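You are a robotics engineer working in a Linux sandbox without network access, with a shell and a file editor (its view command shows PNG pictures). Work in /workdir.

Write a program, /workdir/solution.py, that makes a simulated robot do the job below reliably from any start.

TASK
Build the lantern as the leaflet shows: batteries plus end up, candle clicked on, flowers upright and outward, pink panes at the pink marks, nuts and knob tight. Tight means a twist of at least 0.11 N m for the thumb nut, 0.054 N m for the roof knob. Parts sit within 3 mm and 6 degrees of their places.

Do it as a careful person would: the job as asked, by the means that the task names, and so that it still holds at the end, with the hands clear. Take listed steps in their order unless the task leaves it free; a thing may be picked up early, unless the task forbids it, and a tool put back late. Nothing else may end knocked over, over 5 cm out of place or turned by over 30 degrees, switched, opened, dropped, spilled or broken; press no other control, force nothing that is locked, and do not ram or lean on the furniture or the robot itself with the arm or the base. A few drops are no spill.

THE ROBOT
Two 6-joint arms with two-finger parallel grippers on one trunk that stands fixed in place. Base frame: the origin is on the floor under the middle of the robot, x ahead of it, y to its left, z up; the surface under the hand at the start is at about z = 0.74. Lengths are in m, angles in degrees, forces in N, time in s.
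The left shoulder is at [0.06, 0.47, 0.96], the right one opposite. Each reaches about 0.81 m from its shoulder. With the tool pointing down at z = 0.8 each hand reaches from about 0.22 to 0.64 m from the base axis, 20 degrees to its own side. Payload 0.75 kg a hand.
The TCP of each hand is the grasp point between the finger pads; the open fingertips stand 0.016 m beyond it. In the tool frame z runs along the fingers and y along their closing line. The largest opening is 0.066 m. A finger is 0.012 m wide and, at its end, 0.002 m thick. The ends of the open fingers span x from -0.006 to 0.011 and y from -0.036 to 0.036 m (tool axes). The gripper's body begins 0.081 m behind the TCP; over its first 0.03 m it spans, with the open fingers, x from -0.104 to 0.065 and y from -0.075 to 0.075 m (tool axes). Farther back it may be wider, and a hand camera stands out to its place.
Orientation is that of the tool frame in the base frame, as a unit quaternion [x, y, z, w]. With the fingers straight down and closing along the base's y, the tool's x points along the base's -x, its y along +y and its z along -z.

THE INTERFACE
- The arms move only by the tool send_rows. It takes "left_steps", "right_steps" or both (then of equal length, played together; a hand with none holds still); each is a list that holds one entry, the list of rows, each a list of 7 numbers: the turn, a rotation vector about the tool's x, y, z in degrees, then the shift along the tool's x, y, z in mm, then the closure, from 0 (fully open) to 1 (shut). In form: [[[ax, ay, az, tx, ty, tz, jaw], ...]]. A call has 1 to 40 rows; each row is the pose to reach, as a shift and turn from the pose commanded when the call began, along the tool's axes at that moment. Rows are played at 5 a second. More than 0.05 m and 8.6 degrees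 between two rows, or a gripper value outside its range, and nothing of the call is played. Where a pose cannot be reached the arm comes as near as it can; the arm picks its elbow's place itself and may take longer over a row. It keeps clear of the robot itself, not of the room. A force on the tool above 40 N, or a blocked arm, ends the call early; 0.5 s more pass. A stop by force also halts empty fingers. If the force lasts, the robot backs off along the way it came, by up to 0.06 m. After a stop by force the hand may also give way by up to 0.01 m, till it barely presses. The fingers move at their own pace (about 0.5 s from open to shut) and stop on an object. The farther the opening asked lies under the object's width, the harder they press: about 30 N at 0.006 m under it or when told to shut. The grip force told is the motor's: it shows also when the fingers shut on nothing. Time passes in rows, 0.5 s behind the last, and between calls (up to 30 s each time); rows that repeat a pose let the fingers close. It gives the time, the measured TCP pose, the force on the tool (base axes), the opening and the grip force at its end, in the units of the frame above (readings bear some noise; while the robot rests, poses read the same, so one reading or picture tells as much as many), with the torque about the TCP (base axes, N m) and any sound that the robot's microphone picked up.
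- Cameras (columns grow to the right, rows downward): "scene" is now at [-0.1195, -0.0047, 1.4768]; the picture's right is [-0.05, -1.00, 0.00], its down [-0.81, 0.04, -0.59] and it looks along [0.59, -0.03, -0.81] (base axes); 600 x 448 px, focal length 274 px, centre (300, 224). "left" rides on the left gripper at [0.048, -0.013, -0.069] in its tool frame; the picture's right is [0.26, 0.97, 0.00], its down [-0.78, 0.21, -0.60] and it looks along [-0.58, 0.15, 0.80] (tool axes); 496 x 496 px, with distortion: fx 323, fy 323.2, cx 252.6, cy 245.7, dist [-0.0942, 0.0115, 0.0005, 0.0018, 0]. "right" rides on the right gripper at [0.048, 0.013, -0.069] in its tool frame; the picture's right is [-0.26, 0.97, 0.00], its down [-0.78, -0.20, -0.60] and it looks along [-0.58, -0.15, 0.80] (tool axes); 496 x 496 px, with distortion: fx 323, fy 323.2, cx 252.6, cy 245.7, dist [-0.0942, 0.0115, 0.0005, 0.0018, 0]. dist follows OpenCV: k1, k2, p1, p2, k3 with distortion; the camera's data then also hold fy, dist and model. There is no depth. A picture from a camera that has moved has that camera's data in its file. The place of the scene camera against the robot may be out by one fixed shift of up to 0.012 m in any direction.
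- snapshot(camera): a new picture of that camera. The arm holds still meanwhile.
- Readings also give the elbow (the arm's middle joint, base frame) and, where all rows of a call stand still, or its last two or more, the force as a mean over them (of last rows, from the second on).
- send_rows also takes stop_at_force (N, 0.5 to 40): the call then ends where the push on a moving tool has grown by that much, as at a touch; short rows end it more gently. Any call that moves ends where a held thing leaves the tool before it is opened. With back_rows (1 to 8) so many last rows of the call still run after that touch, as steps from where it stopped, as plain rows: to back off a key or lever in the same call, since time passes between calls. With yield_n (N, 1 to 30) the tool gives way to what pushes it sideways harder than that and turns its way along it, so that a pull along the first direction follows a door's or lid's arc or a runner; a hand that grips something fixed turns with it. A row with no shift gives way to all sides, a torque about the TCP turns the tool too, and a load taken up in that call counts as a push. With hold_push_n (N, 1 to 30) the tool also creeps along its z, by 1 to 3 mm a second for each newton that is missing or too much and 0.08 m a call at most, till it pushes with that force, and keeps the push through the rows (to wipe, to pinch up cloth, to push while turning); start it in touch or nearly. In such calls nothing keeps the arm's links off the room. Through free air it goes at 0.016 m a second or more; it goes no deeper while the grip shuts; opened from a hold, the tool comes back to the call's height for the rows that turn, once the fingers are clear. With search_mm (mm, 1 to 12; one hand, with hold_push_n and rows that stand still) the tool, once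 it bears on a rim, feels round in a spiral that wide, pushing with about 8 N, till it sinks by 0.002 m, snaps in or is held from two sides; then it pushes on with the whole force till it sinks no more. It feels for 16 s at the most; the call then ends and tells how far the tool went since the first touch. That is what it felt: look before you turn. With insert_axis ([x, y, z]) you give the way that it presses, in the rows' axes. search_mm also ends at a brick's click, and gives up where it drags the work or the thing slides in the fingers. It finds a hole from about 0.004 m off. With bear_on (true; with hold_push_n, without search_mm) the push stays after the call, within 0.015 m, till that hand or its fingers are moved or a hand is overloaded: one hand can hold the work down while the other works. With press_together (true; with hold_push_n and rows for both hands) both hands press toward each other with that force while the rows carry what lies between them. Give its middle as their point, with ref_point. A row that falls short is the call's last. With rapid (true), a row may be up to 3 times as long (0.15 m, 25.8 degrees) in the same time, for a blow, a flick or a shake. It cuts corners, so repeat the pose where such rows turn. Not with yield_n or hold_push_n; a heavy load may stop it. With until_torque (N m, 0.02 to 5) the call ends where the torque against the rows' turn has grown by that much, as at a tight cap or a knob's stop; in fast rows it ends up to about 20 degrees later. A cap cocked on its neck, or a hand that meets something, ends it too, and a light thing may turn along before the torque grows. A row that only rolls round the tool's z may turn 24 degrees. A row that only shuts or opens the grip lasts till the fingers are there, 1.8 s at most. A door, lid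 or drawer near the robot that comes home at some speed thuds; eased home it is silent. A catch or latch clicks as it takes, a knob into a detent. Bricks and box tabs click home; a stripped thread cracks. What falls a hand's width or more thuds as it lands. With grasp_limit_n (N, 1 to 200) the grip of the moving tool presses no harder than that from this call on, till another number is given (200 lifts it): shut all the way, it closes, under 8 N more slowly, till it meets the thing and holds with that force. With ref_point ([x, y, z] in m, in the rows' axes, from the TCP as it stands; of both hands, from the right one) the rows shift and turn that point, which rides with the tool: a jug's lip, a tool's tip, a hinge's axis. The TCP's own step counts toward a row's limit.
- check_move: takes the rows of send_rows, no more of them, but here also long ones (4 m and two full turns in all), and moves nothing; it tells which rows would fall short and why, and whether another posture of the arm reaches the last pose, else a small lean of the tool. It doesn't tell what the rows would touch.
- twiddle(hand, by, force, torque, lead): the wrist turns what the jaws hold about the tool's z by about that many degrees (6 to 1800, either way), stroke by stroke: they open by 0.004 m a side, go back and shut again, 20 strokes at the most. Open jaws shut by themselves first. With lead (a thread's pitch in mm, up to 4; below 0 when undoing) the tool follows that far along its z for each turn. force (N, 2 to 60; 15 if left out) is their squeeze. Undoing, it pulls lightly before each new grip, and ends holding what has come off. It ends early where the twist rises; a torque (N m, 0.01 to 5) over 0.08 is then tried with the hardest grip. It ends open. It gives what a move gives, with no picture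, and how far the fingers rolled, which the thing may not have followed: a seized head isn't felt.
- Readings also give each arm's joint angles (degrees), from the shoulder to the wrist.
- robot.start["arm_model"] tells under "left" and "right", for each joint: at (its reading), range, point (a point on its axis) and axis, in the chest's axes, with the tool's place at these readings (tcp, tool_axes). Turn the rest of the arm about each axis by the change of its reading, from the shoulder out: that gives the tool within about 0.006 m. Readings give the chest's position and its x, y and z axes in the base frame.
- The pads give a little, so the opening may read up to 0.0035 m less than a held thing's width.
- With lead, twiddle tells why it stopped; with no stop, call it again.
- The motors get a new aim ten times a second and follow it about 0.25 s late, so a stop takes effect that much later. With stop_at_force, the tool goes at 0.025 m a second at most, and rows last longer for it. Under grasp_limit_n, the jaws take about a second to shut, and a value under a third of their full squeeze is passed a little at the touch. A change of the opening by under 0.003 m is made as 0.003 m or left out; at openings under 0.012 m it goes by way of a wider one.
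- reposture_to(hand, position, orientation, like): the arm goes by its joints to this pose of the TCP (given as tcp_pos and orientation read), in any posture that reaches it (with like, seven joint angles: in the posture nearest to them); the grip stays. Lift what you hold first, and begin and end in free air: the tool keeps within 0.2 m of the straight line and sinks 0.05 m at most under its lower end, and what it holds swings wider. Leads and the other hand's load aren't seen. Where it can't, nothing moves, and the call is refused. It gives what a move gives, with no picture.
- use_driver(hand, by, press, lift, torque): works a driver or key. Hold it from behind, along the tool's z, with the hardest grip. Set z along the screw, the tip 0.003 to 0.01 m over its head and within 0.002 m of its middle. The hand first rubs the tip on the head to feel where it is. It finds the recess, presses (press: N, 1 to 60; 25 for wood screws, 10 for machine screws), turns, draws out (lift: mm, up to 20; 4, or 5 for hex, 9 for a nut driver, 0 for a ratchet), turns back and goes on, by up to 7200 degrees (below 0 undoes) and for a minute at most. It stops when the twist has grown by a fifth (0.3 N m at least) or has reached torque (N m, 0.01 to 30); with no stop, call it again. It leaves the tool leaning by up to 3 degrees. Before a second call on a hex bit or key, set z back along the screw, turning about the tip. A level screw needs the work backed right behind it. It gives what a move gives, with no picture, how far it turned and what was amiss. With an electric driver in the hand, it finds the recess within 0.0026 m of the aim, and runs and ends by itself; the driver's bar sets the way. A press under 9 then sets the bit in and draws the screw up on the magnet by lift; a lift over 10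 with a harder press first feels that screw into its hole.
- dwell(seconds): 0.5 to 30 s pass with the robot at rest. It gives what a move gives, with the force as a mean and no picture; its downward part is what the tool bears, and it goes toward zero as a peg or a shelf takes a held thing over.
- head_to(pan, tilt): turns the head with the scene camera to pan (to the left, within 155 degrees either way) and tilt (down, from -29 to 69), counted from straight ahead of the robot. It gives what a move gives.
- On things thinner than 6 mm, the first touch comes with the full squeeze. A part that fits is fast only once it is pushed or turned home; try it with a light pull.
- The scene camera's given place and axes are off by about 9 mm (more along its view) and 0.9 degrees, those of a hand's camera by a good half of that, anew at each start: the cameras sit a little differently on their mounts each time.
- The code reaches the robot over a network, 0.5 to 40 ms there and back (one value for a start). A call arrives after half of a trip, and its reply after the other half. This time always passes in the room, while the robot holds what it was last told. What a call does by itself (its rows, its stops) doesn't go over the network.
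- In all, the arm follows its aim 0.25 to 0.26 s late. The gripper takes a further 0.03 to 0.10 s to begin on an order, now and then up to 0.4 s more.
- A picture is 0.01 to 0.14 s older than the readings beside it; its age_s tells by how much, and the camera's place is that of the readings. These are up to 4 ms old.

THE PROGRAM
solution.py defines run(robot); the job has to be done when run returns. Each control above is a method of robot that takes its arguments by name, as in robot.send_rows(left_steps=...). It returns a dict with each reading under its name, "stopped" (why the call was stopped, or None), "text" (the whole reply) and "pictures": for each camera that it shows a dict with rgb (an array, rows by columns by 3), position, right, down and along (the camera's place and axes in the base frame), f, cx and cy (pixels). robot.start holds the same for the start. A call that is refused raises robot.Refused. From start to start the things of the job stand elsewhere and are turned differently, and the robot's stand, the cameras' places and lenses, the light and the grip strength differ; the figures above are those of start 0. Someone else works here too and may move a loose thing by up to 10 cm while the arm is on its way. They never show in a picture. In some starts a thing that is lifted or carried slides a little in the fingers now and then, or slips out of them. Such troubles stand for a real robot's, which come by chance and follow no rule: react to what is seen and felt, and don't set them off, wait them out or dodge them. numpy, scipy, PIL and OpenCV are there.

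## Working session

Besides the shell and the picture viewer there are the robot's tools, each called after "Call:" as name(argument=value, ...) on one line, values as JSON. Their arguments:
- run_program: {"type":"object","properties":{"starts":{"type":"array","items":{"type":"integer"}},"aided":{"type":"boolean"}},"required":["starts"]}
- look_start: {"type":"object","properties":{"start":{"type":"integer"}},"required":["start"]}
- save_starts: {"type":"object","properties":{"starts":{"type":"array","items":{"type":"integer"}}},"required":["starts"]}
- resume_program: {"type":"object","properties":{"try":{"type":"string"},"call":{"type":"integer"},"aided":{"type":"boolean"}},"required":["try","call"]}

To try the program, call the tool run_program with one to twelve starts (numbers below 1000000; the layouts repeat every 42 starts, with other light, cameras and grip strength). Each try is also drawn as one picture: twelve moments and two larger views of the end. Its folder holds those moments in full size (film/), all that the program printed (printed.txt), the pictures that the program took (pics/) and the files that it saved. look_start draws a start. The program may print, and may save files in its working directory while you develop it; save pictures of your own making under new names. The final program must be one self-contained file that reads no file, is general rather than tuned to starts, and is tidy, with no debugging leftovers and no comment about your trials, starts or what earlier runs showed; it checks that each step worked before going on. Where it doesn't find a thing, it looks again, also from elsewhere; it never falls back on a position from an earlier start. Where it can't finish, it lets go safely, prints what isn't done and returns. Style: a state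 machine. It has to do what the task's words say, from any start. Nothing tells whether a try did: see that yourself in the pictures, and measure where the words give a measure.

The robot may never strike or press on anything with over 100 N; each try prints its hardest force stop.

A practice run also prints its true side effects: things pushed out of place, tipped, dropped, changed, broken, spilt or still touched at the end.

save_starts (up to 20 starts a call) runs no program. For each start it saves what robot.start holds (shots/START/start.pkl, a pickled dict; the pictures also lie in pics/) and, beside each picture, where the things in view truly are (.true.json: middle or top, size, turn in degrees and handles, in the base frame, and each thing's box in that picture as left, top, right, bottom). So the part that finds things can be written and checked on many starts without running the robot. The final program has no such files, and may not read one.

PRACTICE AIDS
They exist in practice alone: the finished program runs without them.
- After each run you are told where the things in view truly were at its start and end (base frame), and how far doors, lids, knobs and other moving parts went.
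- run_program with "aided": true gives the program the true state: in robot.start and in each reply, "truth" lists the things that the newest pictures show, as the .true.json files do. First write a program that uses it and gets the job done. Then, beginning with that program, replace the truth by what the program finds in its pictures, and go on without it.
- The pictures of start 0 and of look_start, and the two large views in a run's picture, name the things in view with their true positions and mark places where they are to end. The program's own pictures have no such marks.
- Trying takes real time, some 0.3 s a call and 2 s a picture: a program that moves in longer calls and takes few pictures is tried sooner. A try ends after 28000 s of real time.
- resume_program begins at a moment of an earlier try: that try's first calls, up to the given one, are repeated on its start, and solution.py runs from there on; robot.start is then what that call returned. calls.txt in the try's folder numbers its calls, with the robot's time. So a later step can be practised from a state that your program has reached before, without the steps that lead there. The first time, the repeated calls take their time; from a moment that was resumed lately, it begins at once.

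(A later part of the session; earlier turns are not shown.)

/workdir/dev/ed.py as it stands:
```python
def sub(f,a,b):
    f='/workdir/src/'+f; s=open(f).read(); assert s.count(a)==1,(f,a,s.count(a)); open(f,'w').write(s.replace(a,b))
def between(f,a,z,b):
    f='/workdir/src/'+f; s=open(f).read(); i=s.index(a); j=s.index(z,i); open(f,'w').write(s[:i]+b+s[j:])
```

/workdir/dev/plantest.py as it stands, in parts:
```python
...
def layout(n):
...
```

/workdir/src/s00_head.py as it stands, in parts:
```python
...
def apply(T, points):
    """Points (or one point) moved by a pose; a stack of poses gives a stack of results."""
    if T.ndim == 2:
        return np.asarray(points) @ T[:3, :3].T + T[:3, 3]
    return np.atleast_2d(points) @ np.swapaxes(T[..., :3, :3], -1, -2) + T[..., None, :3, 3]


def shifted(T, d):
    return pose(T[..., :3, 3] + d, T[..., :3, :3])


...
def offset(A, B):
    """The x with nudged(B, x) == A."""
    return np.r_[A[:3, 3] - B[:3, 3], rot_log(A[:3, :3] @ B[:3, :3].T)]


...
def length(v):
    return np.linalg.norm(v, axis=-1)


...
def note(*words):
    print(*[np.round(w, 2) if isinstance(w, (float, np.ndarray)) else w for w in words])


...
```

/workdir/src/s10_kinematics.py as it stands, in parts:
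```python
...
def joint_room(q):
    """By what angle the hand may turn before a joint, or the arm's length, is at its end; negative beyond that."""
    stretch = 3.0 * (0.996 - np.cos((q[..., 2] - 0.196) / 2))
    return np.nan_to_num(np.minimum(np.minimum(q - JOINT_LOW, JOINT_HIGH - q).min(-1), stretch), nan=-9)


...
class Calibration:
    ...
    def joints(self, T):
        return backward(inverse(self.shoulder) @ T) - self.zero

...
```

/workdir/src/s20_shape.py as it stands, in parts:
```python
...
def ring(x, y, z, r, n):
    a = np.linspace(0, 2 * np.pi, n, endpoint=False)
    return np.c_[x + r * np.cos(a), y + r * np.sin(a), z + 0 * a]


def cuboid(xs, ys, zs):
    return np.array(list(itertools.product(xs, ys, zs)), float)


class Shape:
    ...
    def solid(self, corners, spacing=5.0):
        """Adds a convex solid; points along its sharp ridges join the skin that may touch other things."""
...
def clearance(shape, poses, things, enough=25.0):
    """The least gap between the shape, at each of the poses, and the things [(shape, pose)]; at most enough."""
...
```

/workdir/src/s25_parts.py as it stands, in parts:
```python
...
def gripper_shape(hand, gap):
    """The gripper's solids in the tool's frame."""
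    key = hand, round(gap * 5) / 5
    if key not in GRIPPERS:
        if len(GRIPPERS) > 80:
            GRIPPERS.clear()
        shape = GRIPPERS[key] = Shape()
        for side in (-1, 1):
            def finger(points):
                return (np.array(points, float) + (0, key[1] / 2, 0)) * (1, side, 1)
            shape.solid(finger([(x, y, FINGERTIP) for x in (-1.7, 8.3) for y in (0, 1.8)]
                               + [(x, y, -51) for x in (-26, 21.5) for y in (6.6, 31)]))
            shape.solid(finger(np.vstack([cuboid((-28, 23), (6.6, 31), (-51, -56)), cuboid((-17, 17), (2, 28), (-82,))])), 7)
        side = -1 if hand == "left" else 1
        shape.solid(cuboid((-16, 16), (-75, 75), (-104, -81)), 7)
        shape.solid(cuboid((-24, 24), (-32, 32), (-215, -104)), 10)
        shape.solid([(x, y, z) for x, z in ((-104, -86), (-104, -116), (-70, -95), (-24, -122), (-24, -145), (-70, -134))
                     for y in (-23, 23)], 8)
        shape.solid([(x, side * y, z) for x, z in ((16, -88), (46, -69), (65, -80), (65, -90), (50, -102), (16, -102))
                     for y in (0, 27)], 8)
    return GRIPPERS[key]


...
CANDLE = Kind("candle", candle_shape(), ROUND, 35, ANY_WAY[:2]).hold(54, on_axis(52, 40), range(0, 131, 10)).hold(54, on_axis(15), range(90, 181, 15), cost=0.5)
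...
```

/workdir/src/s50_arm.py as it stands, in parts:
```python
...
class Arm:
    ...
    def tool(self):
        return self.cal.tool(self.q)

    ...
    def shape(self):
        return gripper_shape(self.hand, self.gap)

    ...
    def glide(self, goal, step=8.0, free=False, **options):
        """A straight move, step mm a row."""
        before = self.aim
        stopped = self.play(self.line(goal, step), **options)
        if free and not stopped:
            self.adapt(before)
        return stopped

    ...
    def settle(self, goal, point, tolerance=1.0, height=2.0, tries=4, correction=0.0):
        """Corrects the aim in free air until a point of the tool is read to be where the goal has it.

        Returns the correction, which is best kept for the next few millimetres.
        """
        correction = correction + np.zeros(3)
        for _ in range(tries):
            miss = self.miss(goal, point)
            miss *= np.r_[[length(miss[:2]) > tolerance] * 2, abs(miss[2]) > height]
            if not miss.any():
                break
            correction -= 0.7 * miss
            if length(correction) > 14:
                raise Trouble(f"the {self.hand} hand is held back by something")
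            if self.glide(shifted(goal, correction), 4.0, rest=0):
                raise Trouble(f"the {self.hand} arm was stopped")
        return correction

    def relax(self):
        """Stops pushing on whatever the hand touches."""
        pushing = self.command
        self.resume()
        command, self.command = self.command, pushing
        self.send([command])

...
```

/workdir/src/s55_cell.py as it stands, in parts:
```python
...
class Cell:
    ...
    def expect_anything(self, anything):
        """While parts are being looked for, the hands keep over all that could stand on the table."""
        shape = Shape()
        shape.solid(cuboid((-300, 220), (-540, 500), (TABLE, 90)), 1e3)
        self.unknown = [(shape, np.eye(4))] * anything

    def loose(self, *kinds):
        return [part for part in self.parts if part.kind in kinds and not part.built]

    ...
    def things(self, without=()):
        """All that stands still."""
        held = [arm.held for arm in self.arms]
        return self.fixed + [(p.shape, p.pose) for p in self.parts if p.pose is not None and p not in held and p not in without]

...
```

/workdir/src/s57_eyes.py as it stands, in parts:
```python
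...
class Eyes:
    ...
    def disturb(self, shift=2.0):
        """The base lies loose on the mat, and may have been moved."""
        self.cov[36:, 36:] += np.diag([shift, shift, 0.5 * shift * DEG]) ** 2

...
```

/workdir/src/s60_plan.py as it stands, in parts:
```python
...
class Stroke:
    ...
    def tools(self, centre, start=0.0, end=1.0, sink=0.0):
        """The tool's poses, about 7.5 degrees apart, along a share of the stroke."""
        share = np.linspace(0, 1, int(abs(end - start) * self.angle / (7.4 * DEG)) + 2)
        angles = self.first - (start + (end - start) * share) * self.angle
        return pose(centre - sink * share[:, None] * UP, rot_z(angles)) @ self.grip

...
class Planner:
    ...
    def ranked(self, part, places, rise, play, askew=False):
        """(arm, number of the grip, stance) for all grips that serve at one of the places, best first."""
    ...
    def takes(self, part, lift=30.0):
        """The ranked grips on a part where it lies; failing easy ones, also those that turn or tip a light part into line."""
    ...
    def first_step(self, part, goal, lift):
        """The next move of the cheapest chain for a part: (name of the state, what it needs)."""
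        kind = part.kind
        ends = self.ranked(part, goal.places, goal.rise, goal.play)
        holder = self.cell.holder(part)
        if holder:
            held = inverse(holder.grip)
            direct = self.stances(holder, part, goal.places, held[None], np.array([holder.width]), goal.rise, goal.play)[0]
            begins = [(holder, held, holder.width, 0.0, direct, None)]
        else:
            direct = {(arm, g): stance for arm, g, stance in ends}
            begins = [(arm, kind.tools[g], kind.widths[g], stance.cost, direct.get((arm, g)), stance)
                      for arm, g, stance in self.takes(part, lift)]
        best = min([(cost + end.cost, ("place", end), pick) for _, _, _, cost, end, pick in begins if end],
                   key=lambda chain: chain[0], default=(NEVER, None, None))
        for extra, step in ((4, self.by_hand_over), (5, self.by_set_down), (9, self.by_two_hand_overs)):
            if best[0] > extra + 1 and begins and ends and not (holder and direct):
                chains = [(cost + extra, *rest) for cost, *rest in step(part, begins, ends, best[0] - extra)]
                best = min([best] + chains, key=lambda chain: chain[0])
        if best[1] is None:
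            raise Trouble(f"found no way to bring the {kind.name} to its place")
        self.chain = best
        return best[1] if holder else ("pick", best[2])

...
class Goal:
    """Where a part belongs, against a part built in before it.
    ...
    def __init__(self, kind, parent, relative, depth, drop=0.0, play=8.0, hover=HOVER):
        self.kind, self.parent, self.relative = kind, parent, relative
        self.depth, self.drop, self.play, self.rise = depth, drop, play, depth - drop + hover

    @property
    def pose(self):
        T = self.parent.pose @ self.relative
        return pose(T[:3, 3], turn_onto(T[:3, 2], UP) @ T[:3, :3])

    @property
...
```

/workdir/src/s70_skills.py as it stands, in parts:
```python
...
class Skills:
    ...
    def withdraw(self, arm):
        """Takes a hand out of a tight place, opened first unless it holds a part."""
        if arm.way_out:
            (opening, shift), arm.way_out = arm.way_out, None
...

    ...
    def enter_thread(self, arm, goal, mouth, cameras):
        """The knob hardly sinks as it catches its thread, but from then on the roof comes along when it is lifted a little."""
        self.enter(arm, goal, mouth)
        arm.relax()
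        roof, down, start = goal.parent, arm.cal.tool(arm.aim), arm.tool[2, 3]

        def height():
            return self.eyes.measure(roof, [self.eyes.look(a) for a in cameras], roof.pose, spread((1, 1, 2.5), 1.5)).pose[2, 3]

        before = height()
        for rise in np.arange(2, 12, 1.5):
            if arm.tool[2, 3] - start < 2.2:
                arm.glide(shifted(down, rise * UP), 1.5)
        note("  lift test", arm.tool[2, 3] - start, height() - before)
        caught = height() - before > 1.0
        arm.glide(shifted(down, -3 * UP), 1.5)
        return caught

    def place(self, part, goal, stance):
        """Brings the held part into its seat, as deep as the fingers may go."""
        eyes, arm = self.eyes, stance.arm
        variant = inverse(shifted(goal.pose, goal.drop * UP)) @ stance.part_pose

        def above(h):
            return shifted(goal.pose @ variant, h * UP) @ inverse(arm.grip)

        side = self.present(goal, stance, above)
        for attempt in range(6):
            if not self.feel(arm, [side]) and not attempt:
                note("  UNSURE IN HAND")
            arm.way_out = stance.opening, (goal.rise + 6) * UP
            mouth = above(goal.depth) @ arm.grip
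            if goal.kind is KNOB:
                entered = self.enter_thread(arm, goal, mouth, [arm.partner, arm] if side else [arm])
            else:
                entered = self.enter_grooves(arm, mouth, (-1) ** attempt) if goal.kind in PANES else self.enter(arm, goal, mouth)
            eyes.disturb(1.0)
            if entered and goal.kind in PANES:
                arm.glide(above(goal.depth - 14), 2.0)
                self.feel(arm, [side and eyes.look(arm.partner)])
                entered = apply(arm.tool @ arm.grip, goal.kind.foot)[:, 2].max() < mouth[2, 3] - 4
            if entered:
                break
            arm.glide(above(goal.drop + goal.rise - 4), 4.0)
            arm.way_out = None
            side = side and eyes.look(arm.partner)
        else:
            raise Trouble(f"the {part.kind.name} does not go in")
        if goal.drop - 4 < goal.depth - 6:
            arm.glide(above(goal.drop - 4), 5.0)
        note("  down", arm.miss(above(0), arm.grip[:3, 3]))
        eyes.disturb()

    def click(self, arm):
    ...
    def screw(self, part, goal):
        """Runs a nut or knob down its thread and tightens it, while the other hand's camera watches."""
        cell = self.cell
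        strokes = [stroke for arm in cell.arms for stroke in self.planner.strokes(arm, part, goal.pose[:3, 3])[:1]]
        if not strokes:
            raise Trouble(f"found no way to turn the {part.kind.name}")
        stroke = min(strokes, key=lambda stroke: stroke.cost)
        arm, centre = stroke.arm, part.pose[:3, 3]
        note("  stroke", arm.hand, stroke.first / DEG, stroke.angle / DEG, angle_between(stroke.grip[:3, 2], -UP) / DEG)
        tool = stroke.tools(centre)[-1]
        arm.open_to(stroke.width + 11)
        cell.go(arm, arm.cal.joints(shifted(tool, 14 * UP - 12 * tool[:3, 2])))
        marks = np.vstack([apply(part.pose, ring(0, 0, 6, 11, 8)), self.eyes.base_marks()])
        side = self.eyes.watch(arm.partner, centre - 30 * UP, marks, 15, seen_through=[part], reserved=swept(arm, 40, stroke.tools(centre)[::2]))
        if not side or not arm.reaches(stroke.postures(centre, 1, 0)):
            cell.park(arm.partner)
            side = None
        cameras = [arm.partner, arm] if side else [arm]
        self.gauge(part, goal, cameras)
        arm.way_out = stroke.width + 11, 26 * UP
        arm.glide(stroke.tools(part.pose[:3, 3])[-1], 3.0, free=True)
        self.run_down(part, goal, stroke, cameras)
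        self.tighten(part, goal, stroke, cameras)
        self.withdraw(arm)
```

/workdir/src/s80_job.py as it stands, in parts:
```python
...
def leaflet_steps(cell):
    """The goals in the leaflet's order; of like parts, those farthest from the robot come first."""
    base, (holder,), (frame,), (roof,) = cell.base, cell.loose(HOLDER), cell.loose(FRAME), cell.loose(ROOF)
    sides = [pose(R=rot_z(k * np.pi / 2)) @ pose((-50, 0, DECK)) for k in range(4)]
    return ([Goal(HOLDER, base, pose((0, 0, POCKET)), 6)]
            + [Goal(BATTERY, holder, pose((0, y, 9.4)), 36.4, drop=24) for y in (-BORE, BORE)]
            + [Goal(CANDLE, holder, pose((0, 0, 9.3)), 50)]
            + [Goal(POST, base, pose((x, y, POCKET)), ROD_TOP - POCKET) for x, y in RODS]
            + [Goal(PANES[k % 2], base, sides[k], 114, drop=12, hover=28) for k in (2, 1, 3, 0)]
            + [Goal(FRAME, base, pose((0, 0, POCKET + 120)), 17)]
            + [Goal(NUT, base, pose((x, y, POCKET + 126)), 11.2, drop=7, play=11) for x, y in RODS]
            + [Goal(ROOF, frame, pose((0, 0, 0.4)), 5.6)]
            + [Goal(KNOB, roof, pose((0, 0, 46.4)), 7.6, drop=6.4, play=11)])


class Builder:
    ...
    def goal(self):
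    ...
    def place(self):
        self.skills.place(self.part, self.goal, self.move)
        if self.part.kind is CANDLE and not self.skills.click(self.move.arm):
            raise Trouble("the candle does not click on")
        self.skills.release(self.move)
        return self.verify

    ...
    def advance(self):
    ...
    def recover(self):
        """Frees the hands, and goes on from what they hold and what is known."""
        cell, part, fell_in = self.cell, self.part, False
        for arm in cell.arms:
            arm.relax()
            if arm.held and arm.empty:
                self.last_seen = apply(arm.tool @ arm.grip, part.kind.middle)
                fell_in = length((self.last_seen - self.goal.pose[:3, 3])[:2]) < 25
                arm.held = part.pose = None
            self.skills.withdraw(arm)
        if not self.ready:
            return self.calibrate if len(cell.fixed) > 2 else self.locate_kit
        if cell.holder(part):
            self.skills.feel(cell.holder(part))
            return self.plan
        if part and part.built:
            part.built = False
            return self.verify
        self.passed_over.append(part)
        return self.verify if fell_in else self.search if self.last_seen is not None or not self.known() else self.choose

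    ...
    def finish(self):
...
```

View /workdir/v/a.png

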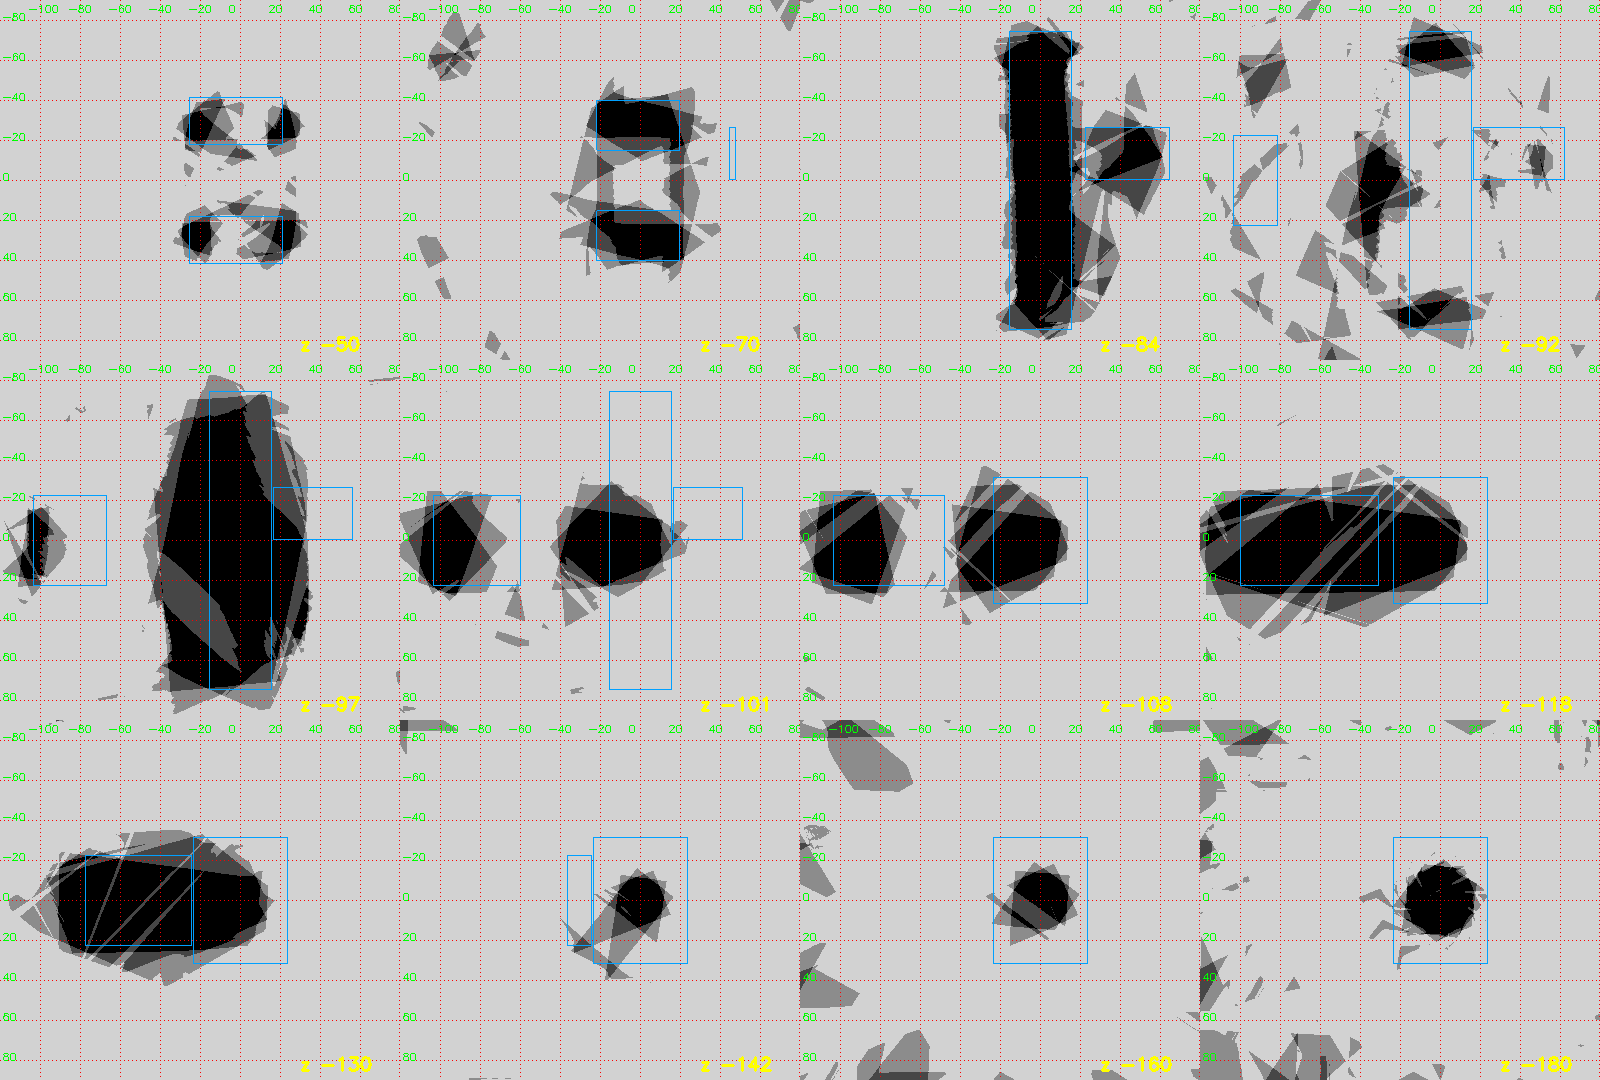

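```bash
cd /workdir/dev; python - <<'E'
from ed import *
between('s25_parts.py','        shape.solid(cuboid((-16, 16), (-75, 75)','        shape.solid([(x, side * y, z)','''        shape.solid(np.vstack([cuboid((-16, 16), (-75, 75), (-81, -102)), cuboid((-37,), (-25, 25), (-89, -102)),
                               cuboid((28,), (-32, 32), (-95, -102))]), 7)
        shape.solid(cuboid((-39, 16), (-26, 26), (-133, -102)), 10)
        shape.solid(np.vstack([ring(0, 0, z, 38, 8) for z in (-133, -215)]), 12)
        shape.solid([(x, y, z) for x, z in ((-104, -93), (-120, -118), (-85, -137), (-39, -130), (-39, -113)) for y in (-26, 26)], 8)
''')
sub('s80_job.py','Goal(CANDLE, holder, pose((0, 0, 9.3)), 50)','Goal(CANDLE, holder, pose((0, 0, 9.3)), 36.5, hover=26)')
# staged descent
sub('s70_skills.py','''            if entered:
                break
''','''            if entered and self.lower(arm, above, goal.depth - 6, goal.drop):
                break
''')
between('s70_skills.py','        if goal.drop - 4 < goal.depth - 6:','        eyes.disturb()\n','')
sub('s70_skills.py','''    def place(self, part, goal, stance):''','''    def lower(self, arm, above, start, end):
        """Takes the held part down its seat by stages; returns whether it came to the end without sticking."""
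        miss = np.zeros(3)
        for h in np.linspace(start, end - 4, int((start - end + 4) / 18) + 2)[1:] if start > end - 4 else ():
            arm.glide(above(h), 5.0)
            miss = arm.miss(above(max(h, end)), arm.grip[:3, 3])
            note("  down", h, miss)
            if miss[2] > 6:
                return False
        return True

    def place(self, part, goal, stance):''')
sub('s70_skills.py','for attempt in range(6):','for attempt in range(4):')
sub('s70_skills.py','''            arm.glide(above(goal.drop + goal.rise - 4), 4.0)
''','''            arm.glide(above(goal.drop + goal.rise - 2), 4.0)
''')
sub('s50_arm.py','if length(correction) > 14:','if length(correction) > 10:')
# shunning
sub('s60_plan.py','''        self.depth, self.drop, self.play, self.rise = depth, drop, play, depth - drop + hover
''','''        self.depth, self.drop, self.play, self.rise = depth, drop, play, depth - drop + hover
        self.failed = []

    def doubt(self, stance):
        """The extra cost of a stance that is much like those in which the part would not go in."""
        return sum(4 * np.exp(-(length(offset(stance.tool, tool)[3:]) / (15 * DEG)) ** 2) for tool in self.failed)
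''')
sub('s60_plan.py','''        ends = self.ranked(part, goal.places, goal.rise, goal.play)
''','''        ends = self.ranked(part, goal.places, goal.rise, goal.play)
        for _, _, stance in ends:
            stance.cost += goal.doubt(stance)
        ends.sort(key=lambda end: end[2].cost)
''')
sub('s60_plan.py','''goal.rise, goal.play)[0]
''','''goal.rise, goal.play)[0]
            if direct:
                direct.cost += goal.doubt(direct)
''')
sub('s60_plan.py','''if best[0] > extra + 1 and begins and ends and not (holder and direct):''','''if best[0] > extra + (4 if holder else 1) and begins and ends:''')
sub('s80_job.py','''        self.skills.place(self.part, self.goal, self.move)
''','''        self.goal.failed.append(self.move.tool)
        self.skills.place(self.part, self.goal, self.move)
''')
sub('s80_job.py','''            arm.relax()
            if arm.held and arm.empty:''','''            if arm.held and arm.empty:''')
sub('s80_job.py','''                arm.held = part.pose = None
            self.skills.withdraw(arm)''','''                arm.held = part.pose = None
            if arm.way_out:
                arm.relax()
                self.skills.withdraw(arm)''')
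sub('s80_job.py','''        cell = self.cell
        cell.expect_anything(True)
        self.finder.search''','''        cell = self.cell
        self.finish()
        cell.expect_anything(True)
        self.finder.search''')
E
(python plantest.py $(seq 0 2 41) | grep -v ^leaflet > /workdir/v/pt0.txt &  python plantest.py $(seq 1 2 41) | grep -v ^leaflet > /workdir/v/pt1.txt; wait); cat /workdir/v/pt[01].txt | sort -n | sed 's/[a-z ]*://g; s/\([LR)]\)\([0-9F]\)/\1 \2/g' | cut -c1-170
```

```text
09.7sR 1.9pR 1.4pL 5.8hL 0.6pL 1.2pL 7.3hR 0.8pR 4.2pR 0.7pR 1.0pL 2.3pR 1.9pR 1.9pR 1.7pR 0.4pL 6s
17.1hR 0.7pL 5.7hR 1.4pL 5.8hL 0.6pL 1.1pL 7.3hR 0.8pR 4.2pR 0.7pR 1.0pL 2.3pR 1.9pR 1.8pR 0.4pL 7s
26.6hR 7.0hR 11.9pL 5.8hR 1.4pL 5.8hL 0.6pL 1.1pL 7.3hR 0.8pR 4.2pR 0.7pR 1.0pL 2.4pR 1.6pR 0.4pL 7s
35.8pR 1.0pR 1.0pR 1.5pR FAIL[ 65. 270.  60.]6.1hL 0.8pL 5.5hL 14.2hR 0.8pR 2.1pR 1.0pR 2.3pL 2.9pR 1.5pR 0.6pR 4s
44.8pR 1.0pR 5.0pR 1.2pR 1.4pL 5.8hL 0.6pL 1.1pL 7.3hR 0.8pR 4.2pR 0.7pR 1.0pL 2.1pL 2.7pR 0.4pL 5s
53.5pR 0.6pL 0.9pR 1.0pR 1.4pL 5.8hL 0.6pL 1.1pL 7.3hR 0.8pR 4.2pR 0.7pR 1.0pL 2.4pR 1.9pR 0.4pL 5s
64.8pR 0.6pL 5.7hR 1.4pL 5.8hL 0.6pL 1.1pL 7.3hR 0.8pR 4.2pR 0.7pR 1.0pL 2.1pL 1.9pR 1.8pR 0.4pL 5s
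73.3pR 1.1pR 1.1pL 1.2pR 1.4pL 5.8hL 0.6pL 1.2pL 7.3hR 0.8pR 4.2pR 0.7pR 1.0pL 2.5pR 1.8pR 0.4pL 5s
85.4pR 1.0pR 0.9pR 1.4pR FAIL[ 65. 270.  60.]6.1hL 0.8pL 5.5hL 14.2hR 0.8pR 2.1pR 1.0pR 2.3pL 3.1pL 2.4pR 0.7pL 4s
98.1hR 1.4pR FAIL[ 143. -133.   -4.]1.3pR 3.1pL 6.9hL 0.7pL 1.8pL 14.7hR 1.5pR 9.1pR 1.4pR 1.3pL 2.6pL 3.3pR 0.5pL 7s
104.4pR 0.6pL 7.3hR 6.2hR 1.4pL 5.8hL 0.6pL 1.1pL 7.3hR 0.8pR 4.2pR 0.7pR 1.0pL 2.3pR 1.8pR 0.4pL 6s
113.4pR 0.6pL 1.0pR 1.2pR 1.4pL 5.8hL 0.6pL 1.2pL 7.3hR 0.8pR 4.2pR 0.7pR 1.0pL 2.2pL 1.8pR 0.4pL 5s
123.2pR FAIL[ 98. 144.  25.]FAIL[ 144. -111.   -4.]1.2pR 1.4pL 5.8hL 0.6pL 1.1pL 7.3hR 0.8pR 4.2pR 0.7pR 1.0pL 2.2pL 1.9pR 0.4pL 4s
132.3pL 1.0pR 6.0pR 1.3pR 1.4pL 5.8hL 0.6pL 1.1pL 7.3hR 0.8pR 4.2pR 0.7pR 1.0pL 2.3pR 1.9pR 0.4pL 4s
145.9pR 1.0pR 0.9pR 4.0pR FAIL[ 65. 270.  60.]6.1hL 0.8pL 5.5hL 14.2hR 0.8pR 2.1pR 1.0pR 2.3pL 2.3pR 1.8pR 0.7pL 4s
153.6pR 0.7pL 1.0pR 2.5pR 1.4pL 5.8hL 0.6pL 1.1pL 7.3hR 0.8pR 4.2pR 0.7pR 1.0pL 2.1pL 1.8pR 0.4pL 5s
163.3pR 0.8pL 0.9pR 1.2pR 1.4pL 5.8hL 0.6pL 1.1pL 7.3hR 0.8pR 4.2pR 0.7pR 1.0pL 2.3pR 4.4pL 0.4pL 5s
173.2pR 2.9pR 3.0pL 1.5pR FAIL[ 65. 270.  60.]6.1hL 0.8pL 5.5hL 14.2hR 0.8pR 2.1pR 1.0pR 2.3pL 2.2pR 1.8pR 0.6pR 4s
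185.9pR 1.3pR 1.2pR 1.7pR FAIL[ 65. 270.  60.]6.1hL 0.8pL 5.5hL 14.2hR 0.8pR 2.1pR 1.0pR 2.3pL 2.2pR 1.9pR 0.7pL 4s
197.0pR 1.1pR 1.5pR FAIL[ 65. 270.  60.]6.1hL 0.8pL 5.5hL 14.2hR 0.8pR 2.1pR 1.0pR 2.3pL 2.3pR 1.9pR 1.8pR 0.5pR 4s
206.4hR 1.0pR 0.9pR 1.2pR 1.4pL 5.8hL 0.6pL 1.1pL 7.3hR 0.8pR 4.2pR 0.7pR 1.0pL 2.3pR 1.8pR 0.4pL 5s
213.2pL 1.0pL 1.1pL 1.2pR 1.4pL 5.8hL 0.6pL 1.2pL 7.3hR 0.8pR 4.2pR 0.7pR 1.0pL 2.3pR 1.9pR 0.4pL 5s
224.8pR 1.0pR 1.0pR 2.1pR 1.4pL 5.8hL 0.6pL 1.1pL 7.3hR 0.8pR 4.2pR 0.7pR 1.0pL 2.4pR 1.9pR 0.4pL 5s
231.6pR 3.4pL 3.1pR 0.7pL 2.8pL 0.6pL 0.9pL 2.2pR 0.6pR 1.9pR 0.5pR 1.0pL 1.9pR 1.8pR 1.9pR 0.4pL 4s
245.7pL 1.8pR 1.9pR 3.4pL 5.8hL 0.7pL 5.6hL 1.3pR 0.4pR 0.8pR 0.4pR 2.5pL 1.9pR 1.7pR 1.7pR 0.4pR 6s
257.7hR 0.7pL 9.4pL 1.2pR 1.4pL 5.8hL 0.6pL 1.1pL 7.3hR 0.8pR 4.2pR 0.7pR 1.0pL 2.3pR 1.9pR 0.4pL 5s
266.0pR 0.5pR 0.9pR 2.4pR 3.4pL 5.8hL 0.7pL 5.6hL 1.3pR 0.4pR 0.8pR 0.4pR 2.5pL 1.9pR 1.7pR 0.9pL 6s
271.3pR 2.1pL 0.7pR 2.1pR 2.1pL 5.7hL 0.7pL 2.8pL 2.5pR 0.5pR 1.3pR 0.6pR 1.3pL 1.9pR 1.8pR 0.5pL 4s
282.3pL 0.6pL 1.0pR 5.7hR 1.4pL 5.8hL 0.6pL 1.1pL 7.3hR 0.8pR 4.2pR 0.7pR 1.0pL 2.3pL 1.9pR 0.4pL 5s
293.2pR 0.6pL 2.5pR 1.4pL 5.8hL 0.6pL 1.1pL 7.3hR 0.8pR 4.2pR 0.7pR 1.0pL 1.9pL 1.9pR 1.9pR 0.4pL 5s
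306.6hR 2.8pR 20.1hL 1.2pR 1.4pL 5.8hL 0.6pL 1.1pL 7.3hR 0.8pR 4.2pR 0.7pR 1.0pL 2.3pR 1.9pR 0.4pL 5s
310.8pR 0.4pR 1.1pL 2.1pR 1.0pL 5.5hL 0.6pL 1.7pL 1.0pR 0.4pR 0.9pR 0.4pR 1.1pL 1.8pR 1.7pR 0.4pL 5s
327.3pR 3.1pL 0.9pR 1.5pR FAIL[ 65. 270.  60.]6.1hL 0.8pL 5.5hL 14.2hR 0.8pR 2.1pR 1.0pR 2.3pL 2.3pR 1.9pR 0.6pR 5s
331.9pR 0.7pR 12.9hR 5.7hR 2.1pL 5.7hL 0.7pL 2.8pL 2.5pR 0.5pR 1.3pR 0.6pR 1.3pL 1.9pR 1.6pR 0.5pL 6s
347.0pR 3.3pL 5.5pL 1.5pR FAIL[ 65. 270.  60.]6.1hL 0.8pL 5.5hL 14.2hR 0.8pR 2.1pR 1.0pR 2.3pL 2.2pR 1.8pR 0.7pL 4s
354.3pR 1.4pR 1.4pL 2.1pR 3.1pL 6.9hL 0.7pL 1.8pL 14.7hR 1.5pR 9.1pR 1.4pR 1.3pL 2.8pR 1.9pR 0.5pL 6s
363.3pR 1.0pR 1.1pR 1.5pR FAIL[ 65. 270.  60.]6.1hL 0.8pL 5.5hL 14.2hR 0.8pR 2.1pR 1.0pR 2.3pL 2.2pR 1.9pR 0.7pL 4s
371.4pR 0.5pR 0.6pR 0.7pR 1.0pL 5.5hL 0.6pL 1.7pL 1.0pR 0.4pR 0.9pR 0.4pR 1.1pL 1.8pR 1.7pR 0.4pL 5s
384.1pL 1.6pL FAIL[128.  75.  14.]1.3pR 3.1pL 6.9hL 0.7pL 1.8pL 14.7hR 1.5pR 9.1pR 1.4pR 1.3pL 2.8pR 2.3pR 0.5pL 6s
393.3pR 1.0pR FAIL[127.  97.  14.]1.2pR 1.4pL 5.8hL 0.6pL 1.1pL 7.3hR 0.8pR 4.2pR 0.7pR 1.0pL 2.2pL 1.4pR 0.4pL 5s
40FAIL[ 152. -317.   12.]1.4pR 1.5pL 1.3pR 3.1pL 6.9hL 0.7pL 1.8pL 14.7hR 1.5pR 9.1pR 1.4pR 1.3pL 2.7pL 1.9pR 0.5pL 6s
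415.8pR 3.1pL FAIL[128. 138.  14.]1.3pR FAIL[ 65. 270.  60.]6.1hL 0.8pL 5.5hL 14.2hR 0.8pR 2.1pR 1.0pR 2.3pL 2.2pR 1.5pR 0.7pL 4s
```

```bash
cd /workdir/dev; cat > t.py <<'E'
from plantest import *
import s58_find; s58_find.note=lambda *a:None
b=layout(3); cell=b.cell
for _ in range(4):
    g=b.goal; p=cell.loose(g.kind)[0]; p.pose,p.built=g.pose,True; b.advance()
g=b.goal; p=cell.loose(POST)[2]
def d(l):
    for arm,k,s in l[:8]: print(arm.hand,k,round(s.cost,1),apply(p.kind.tools[k],PAD).round(),p.kind.tools[k][:3,2].round(2),s.tool[:3,2].round(2),s.tool[:3,0].round(2),(arm.cal.joints(s.tool)/DEG).round())
print('ends'); d(b.planner.ranked(p,g.places,g.rise,g.play)); print('takes'); d(b.planner.takes(p))
for arm in cell.arms:
  for k,t in enumerate(POST.tools):
    for v in g.places:
        T=v@t; r=[joint_room(arm.cal.joints(shifted(T,h*UP)))/DEG for h in(0,g.rise)]
        if min(r)>-1 and t[2,3]>80: print(arm.hand,k,apply(t,PAD).round(),T[:3,2].round(2),T[:3,0].round(2),np.round(r,1),[(n,clearance(gripper_shape(arm.hand,30),T,[th]).round(1)) for n,th in enumerate(cell.things([p])) if clearance(gripper_shape(arm.hand,30),T,[th])<8],(arm.cal.joints(T)/DEG).round())
E
python t.py
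```

```text
ends
takes
left 7 0.2 [  0.   0. 108.] [ 0.5   0.   -0.87] [ 0.5   0.   -0.87] [ 0.87 -0.    0.5 ] [-30.  36.  80.  23.  40. 135.]
left 15 0.2 [  0.   0. 108.] [ 0.94  0.   -0.34] [ 0.94  0.   -0.34] [ 0.34 -0.    0.94] [-37.  38. 103. 124.  42.  34.]
left 6 0.2 [  0.   0. 108.] [ 0.5   0.   -0.87] [ 0.5   0.   -0.87] [-0.87  0.   -0.5 ] [-30.  37.  78.  22.  41. -44.]
left 14 0.3 [  0.   0. 108.] [ 0.94  0.   -0.34] [ 0.94  0.   -0.34] [-0.34  0.   -0.94] [ -36.   37.  103.  123.   42. -145.]
left 28 0.3 [ 0.  0. 90.] [ 0.5   0.   -0.87] [ 0.5   0.   -0.87] [-0.87  0.   -0.5 ] [-30.  38.  79.  23.  39. -45.]
left 5 0.3 [  0.   0. 108.] [ 0.34  0.   -0.94] [ 0.34  0.   -0.94] [ 0.94 -0.    0.34] [-29.  40.  68.  12.  54. 146.]
left 8 0.3 [  0.   0. 108.] [ 0.64  0.   -0.77] [ 0.64  0.   -0.77] [-0.77  0.   -0.64] [-32.  34.  87.  42.  30. -63.]
left 12 0.3 [  0.   0. 108.] [ 0.87  0.   -0.5 ] [ 0.87  0.   -0.5 ] [-0.5   0.   -0.87] [ -35.   34.  100.  105.   31. -126.]
left 12 [  0.   0. 108.] [ 0.87 -0.   -0.5 ] [-0.5  -0.   -0.87] [ 5.8 -0.5] [(4, array([-2.6]))] [-54.  60.  44.  63.  52. -85.]
left 13 [  0.   0. 108.] [ 0.87 -0.   -0.5 ] [0.5  0.   0.87] [5.9 0.5] [(4, array([-8.5]))] [-54.  60.  46.  64.  52.  93.]
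left 14 [  0.   0. 108.] [ 0.94 -0.   -0.34] [-0.34 -0.   -0.94] [5.4 4.5] [(4, array([-10.2]))] [ -55.   61.   50.   80.   52. -101.]
left 14 [  0.   0. 108.] [-0.   -0.94 -0.34] [-0.    0.34 -0.94] [-0.  -0.2] [(5, array([4.]))] [-28.  66.  39. -75.  59.  96.]
left 15 [  0.   0. 108.] [ 0.94 -0.   -0.34] [0.34 0.   0.94] [5.1 5.2] [(4, array([-10.2]))] [-56.  61.  51.  81.  52.  78.]
left 15 [  0.   0. 108.] [-0.   -0.94 -0.34] [ 0.   -0.34  0.94] [-0.3  0.5] [(5, array([-0.6])), (6, array([-17.4]))] [-28.  66.  40. -76.  59. -83.]
left 16 [  0.   0. 108.] [ 0.98 -0.   -0.17] [-0.17 -0.   -0.98] [2.9 8.1] [(4, array([-10.]))] [ -56.   63.   52.   95.   55. -114.]
left 17 [  0.   0. 108.] [ 0.98 -0.   -0.17] [0.17 0.   0.98] [2.3 8.6] [(4, array([-10.3])), (16, array([7.]))] [-56.  64.  52.  96.  55.  65.]
left 34 [ 0.  0. 90.] [ 0.87 -0.   -0.5 ] [-0.5  -0.   -0.87] [4.2 0.9] [(4, array([-6.3]))] [-54.  62.  45.  64.  51. -87.]
left 35 [ 0.  0. 90.] [ 0.87 -0.   -0.5 ] [0.5  0.   0.87] [4.2 1.8] [(4, array([-8.4]))] [-54.  62.  46.  65.  51.  91.]
left 36 [ 0.  0. 90.] [ 0.94 -0.   -0.34] [-0.34 -0.   -0.94] [3.4 5.6] [(4, array([-9.9])), (16, array([6.6]))] [ -55.   63.   50.   82.   51. -103.]
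left 37 [ 0.  0. 90.] [ 0.94 -0.   -0.34] [0.34 0.   0.94] [3.1 6.3] [(4, array([-9.9])), (16, array([5.3]))] [-56.  63.  50.  82.  51.  76.]
left 38 [ 0.  0. 90.] [ 0.98 -0.   -0.17] [-0.17 -0.   -0.98] [0.7 8.9] [(4, array([-10.5])), (16, array([4.5]))] [ -56.   65.   51.   96.   55. -116.]
left 39 [ 0.  0. 90.] [ 0.98 -0.   -0.17] [0.17 0.   0.98] [-0.   9.4] [(1, array([6.3])), (4, array([-10.5])), (16, array([-2.6]))] [-56.  66.  51.  97.  56.  64.]
right 12 [  0.   0. 108.] [ 0.87 -0.   -0.5 ] [-0.5  -0.   -0.87] [ 5.8 -0.5] [(4, array([-2.5]))] [ 54.  60.  44. -63.  52.  85.]
right 13 [  0.   0. 108.] [ 0.87 -0.   -0.5 ] [0.5  0.   0.87] [5.9 0.5] [(4, array([-8.5]))] [ 54.  60.  46. -64.  52. -93.]
right 14 [  0.   0. 108.] [ 0.94 -0.   -0.34] [-0.34 -0.   -0.94] [5.4 4.5] [(4, array([-10.2]))] [ 55.  61.  50. -80.  52. 101.]
right 14 [  0.   0. 108.] [-0.    0.94 -0.34] [-0.   -0.34 -0.94] [-0.  -0.2] [(4, array([-10.5]))] [ 28.  66.  39.  75.  59. -96.]
right 15 [  0.   0. 108.] [ 0.94 -0.   -0.34] [0.34 0.   0.94] [5.1 5.2] [(4, array([-10.2]))] [ 56.  61.  51. -81.  52. -78.]
right 15 [  0.   0. 108.] [-0.    0.94 -0.34] [0.   0.34 0.94] [-0.3  0.5] [(4, array([-10.5]))] [28. 66. 40. 76. 59. 83.]
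right 16 [  0.   0. 108.] [ 0.98 -0.   -0.17] [-0.17 -0.   -0.98] [2.9 8.1] [(4, array([-10.]))] [ 56.  63.  52. -95.  55. 114.]
right 17 [  0.   0. 108.] [ 0.98 -0.   -0.17] [0.17 0.   0.98] [2.3 8.6] [(4, array([-10.3])), (16, array([7.]))] [ 56.  64.  52. -96.  55. -65.]
right 34 [ 0.  0. 90.] [ 0.87 -0.   -0.5 ] [-0.5  -0.   -0.87] [4.2 0.9] [(4, array([-6.3]))] [ 54.  62.  45. -64.  51.  87.]
right 35 [ 0.  0. 90.] [ 0.87 -0.   -0.5 ] [0.5  0.   0.87] [4.2 1.8] [(4, array([-8.4]))] [ 54.  62.  46. -65.  51. -91.]
right 36 [ 0.  0. 90.] [ 0.94 -0.   -0.34] [-0.34 -0.   -0.94] [3.4 5.6] [(4, array([-9.9])), (16, array([6.6]))] [ 55.  63.  50. -82.  51. 103.]
right 37 [ 0.  0. 90.] [ 0.94 -0.   -0.34] [0.34 0.   0.94] [3.1 6.3] [(4, array([-9.9])), (16, array([5.3]))] [ 56.  63.  50. -82.  51. -76.]
right 38 [ 0.  0. 90.] [ 0.98 -0.   -0.17] [-0.17 -0.   -0.98] [0.7 8.9] [(4, array([-10.5])), (16, array([4.5]))] [ 56.  65.  51. -96.  55. 116.]
right 39 [ 0.  0. 90.] [ 0.98 -0.   -0.17] [0.17 0.   0.98] [-0.   9.4] [(1, array([6.3])), (4, array([-10.5])), (16, array([-2.6]))] [ 56.  66.  51. -97.  56. -64.]
```

```bash
cd /workdir; wc -l src/*.py dev/*.py; ls runs | tail -5
```

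```text
   149 src/s00_head.py
    98 src/s10_kinematics.py
   142 src/s20_shape.py
   265 src/s25_parts.py
   261 src/s30_vision.py
   212 src/s50_arm.py
   157 src/s55_cell.py
   158 src/s57_eyes.py
   256 src/s58_find.py
   286 src/s60_plan.py
   355 src/s70_skills.py
   212 src/s80_job.py
    17 dev/cam.py
    33 dev/colours.py
    10 dev/colplot.py
     1 dev/config.py
     4 dev/ed.py
    73 dev/ex.py
    26 dev/feas.py
    11 dev/findtest.py
    15 dev/fitarm0.py
    12 dev/fitarm1.py
    42 dev/fitcal.py
    90 dev/fitfinger.py
    82 dev/fitkit.py
     6 dev/fits.py
    18 dev/gripview.py
   155 dev/harness.py
    54 dev/kin.py
    16 dev/leaf.py
    39 dev/meas.py
    10 dev/odd.py
    26 dev/plantest.py
    10 dev/prep.py
    14 dev/replay.py
    10 dev/show.py
     4 dev/sol_dev.py
    37 dev/sol_seq1.py
    45 dev/sol_seq2.py
    34 dev/sol_survey.py
    27 dev/stiff.py
    14 dev/t.py
    22 dev/t2.py
  3508 total
037_start7
038_start1
038_start22
038_start7
039_start22
```

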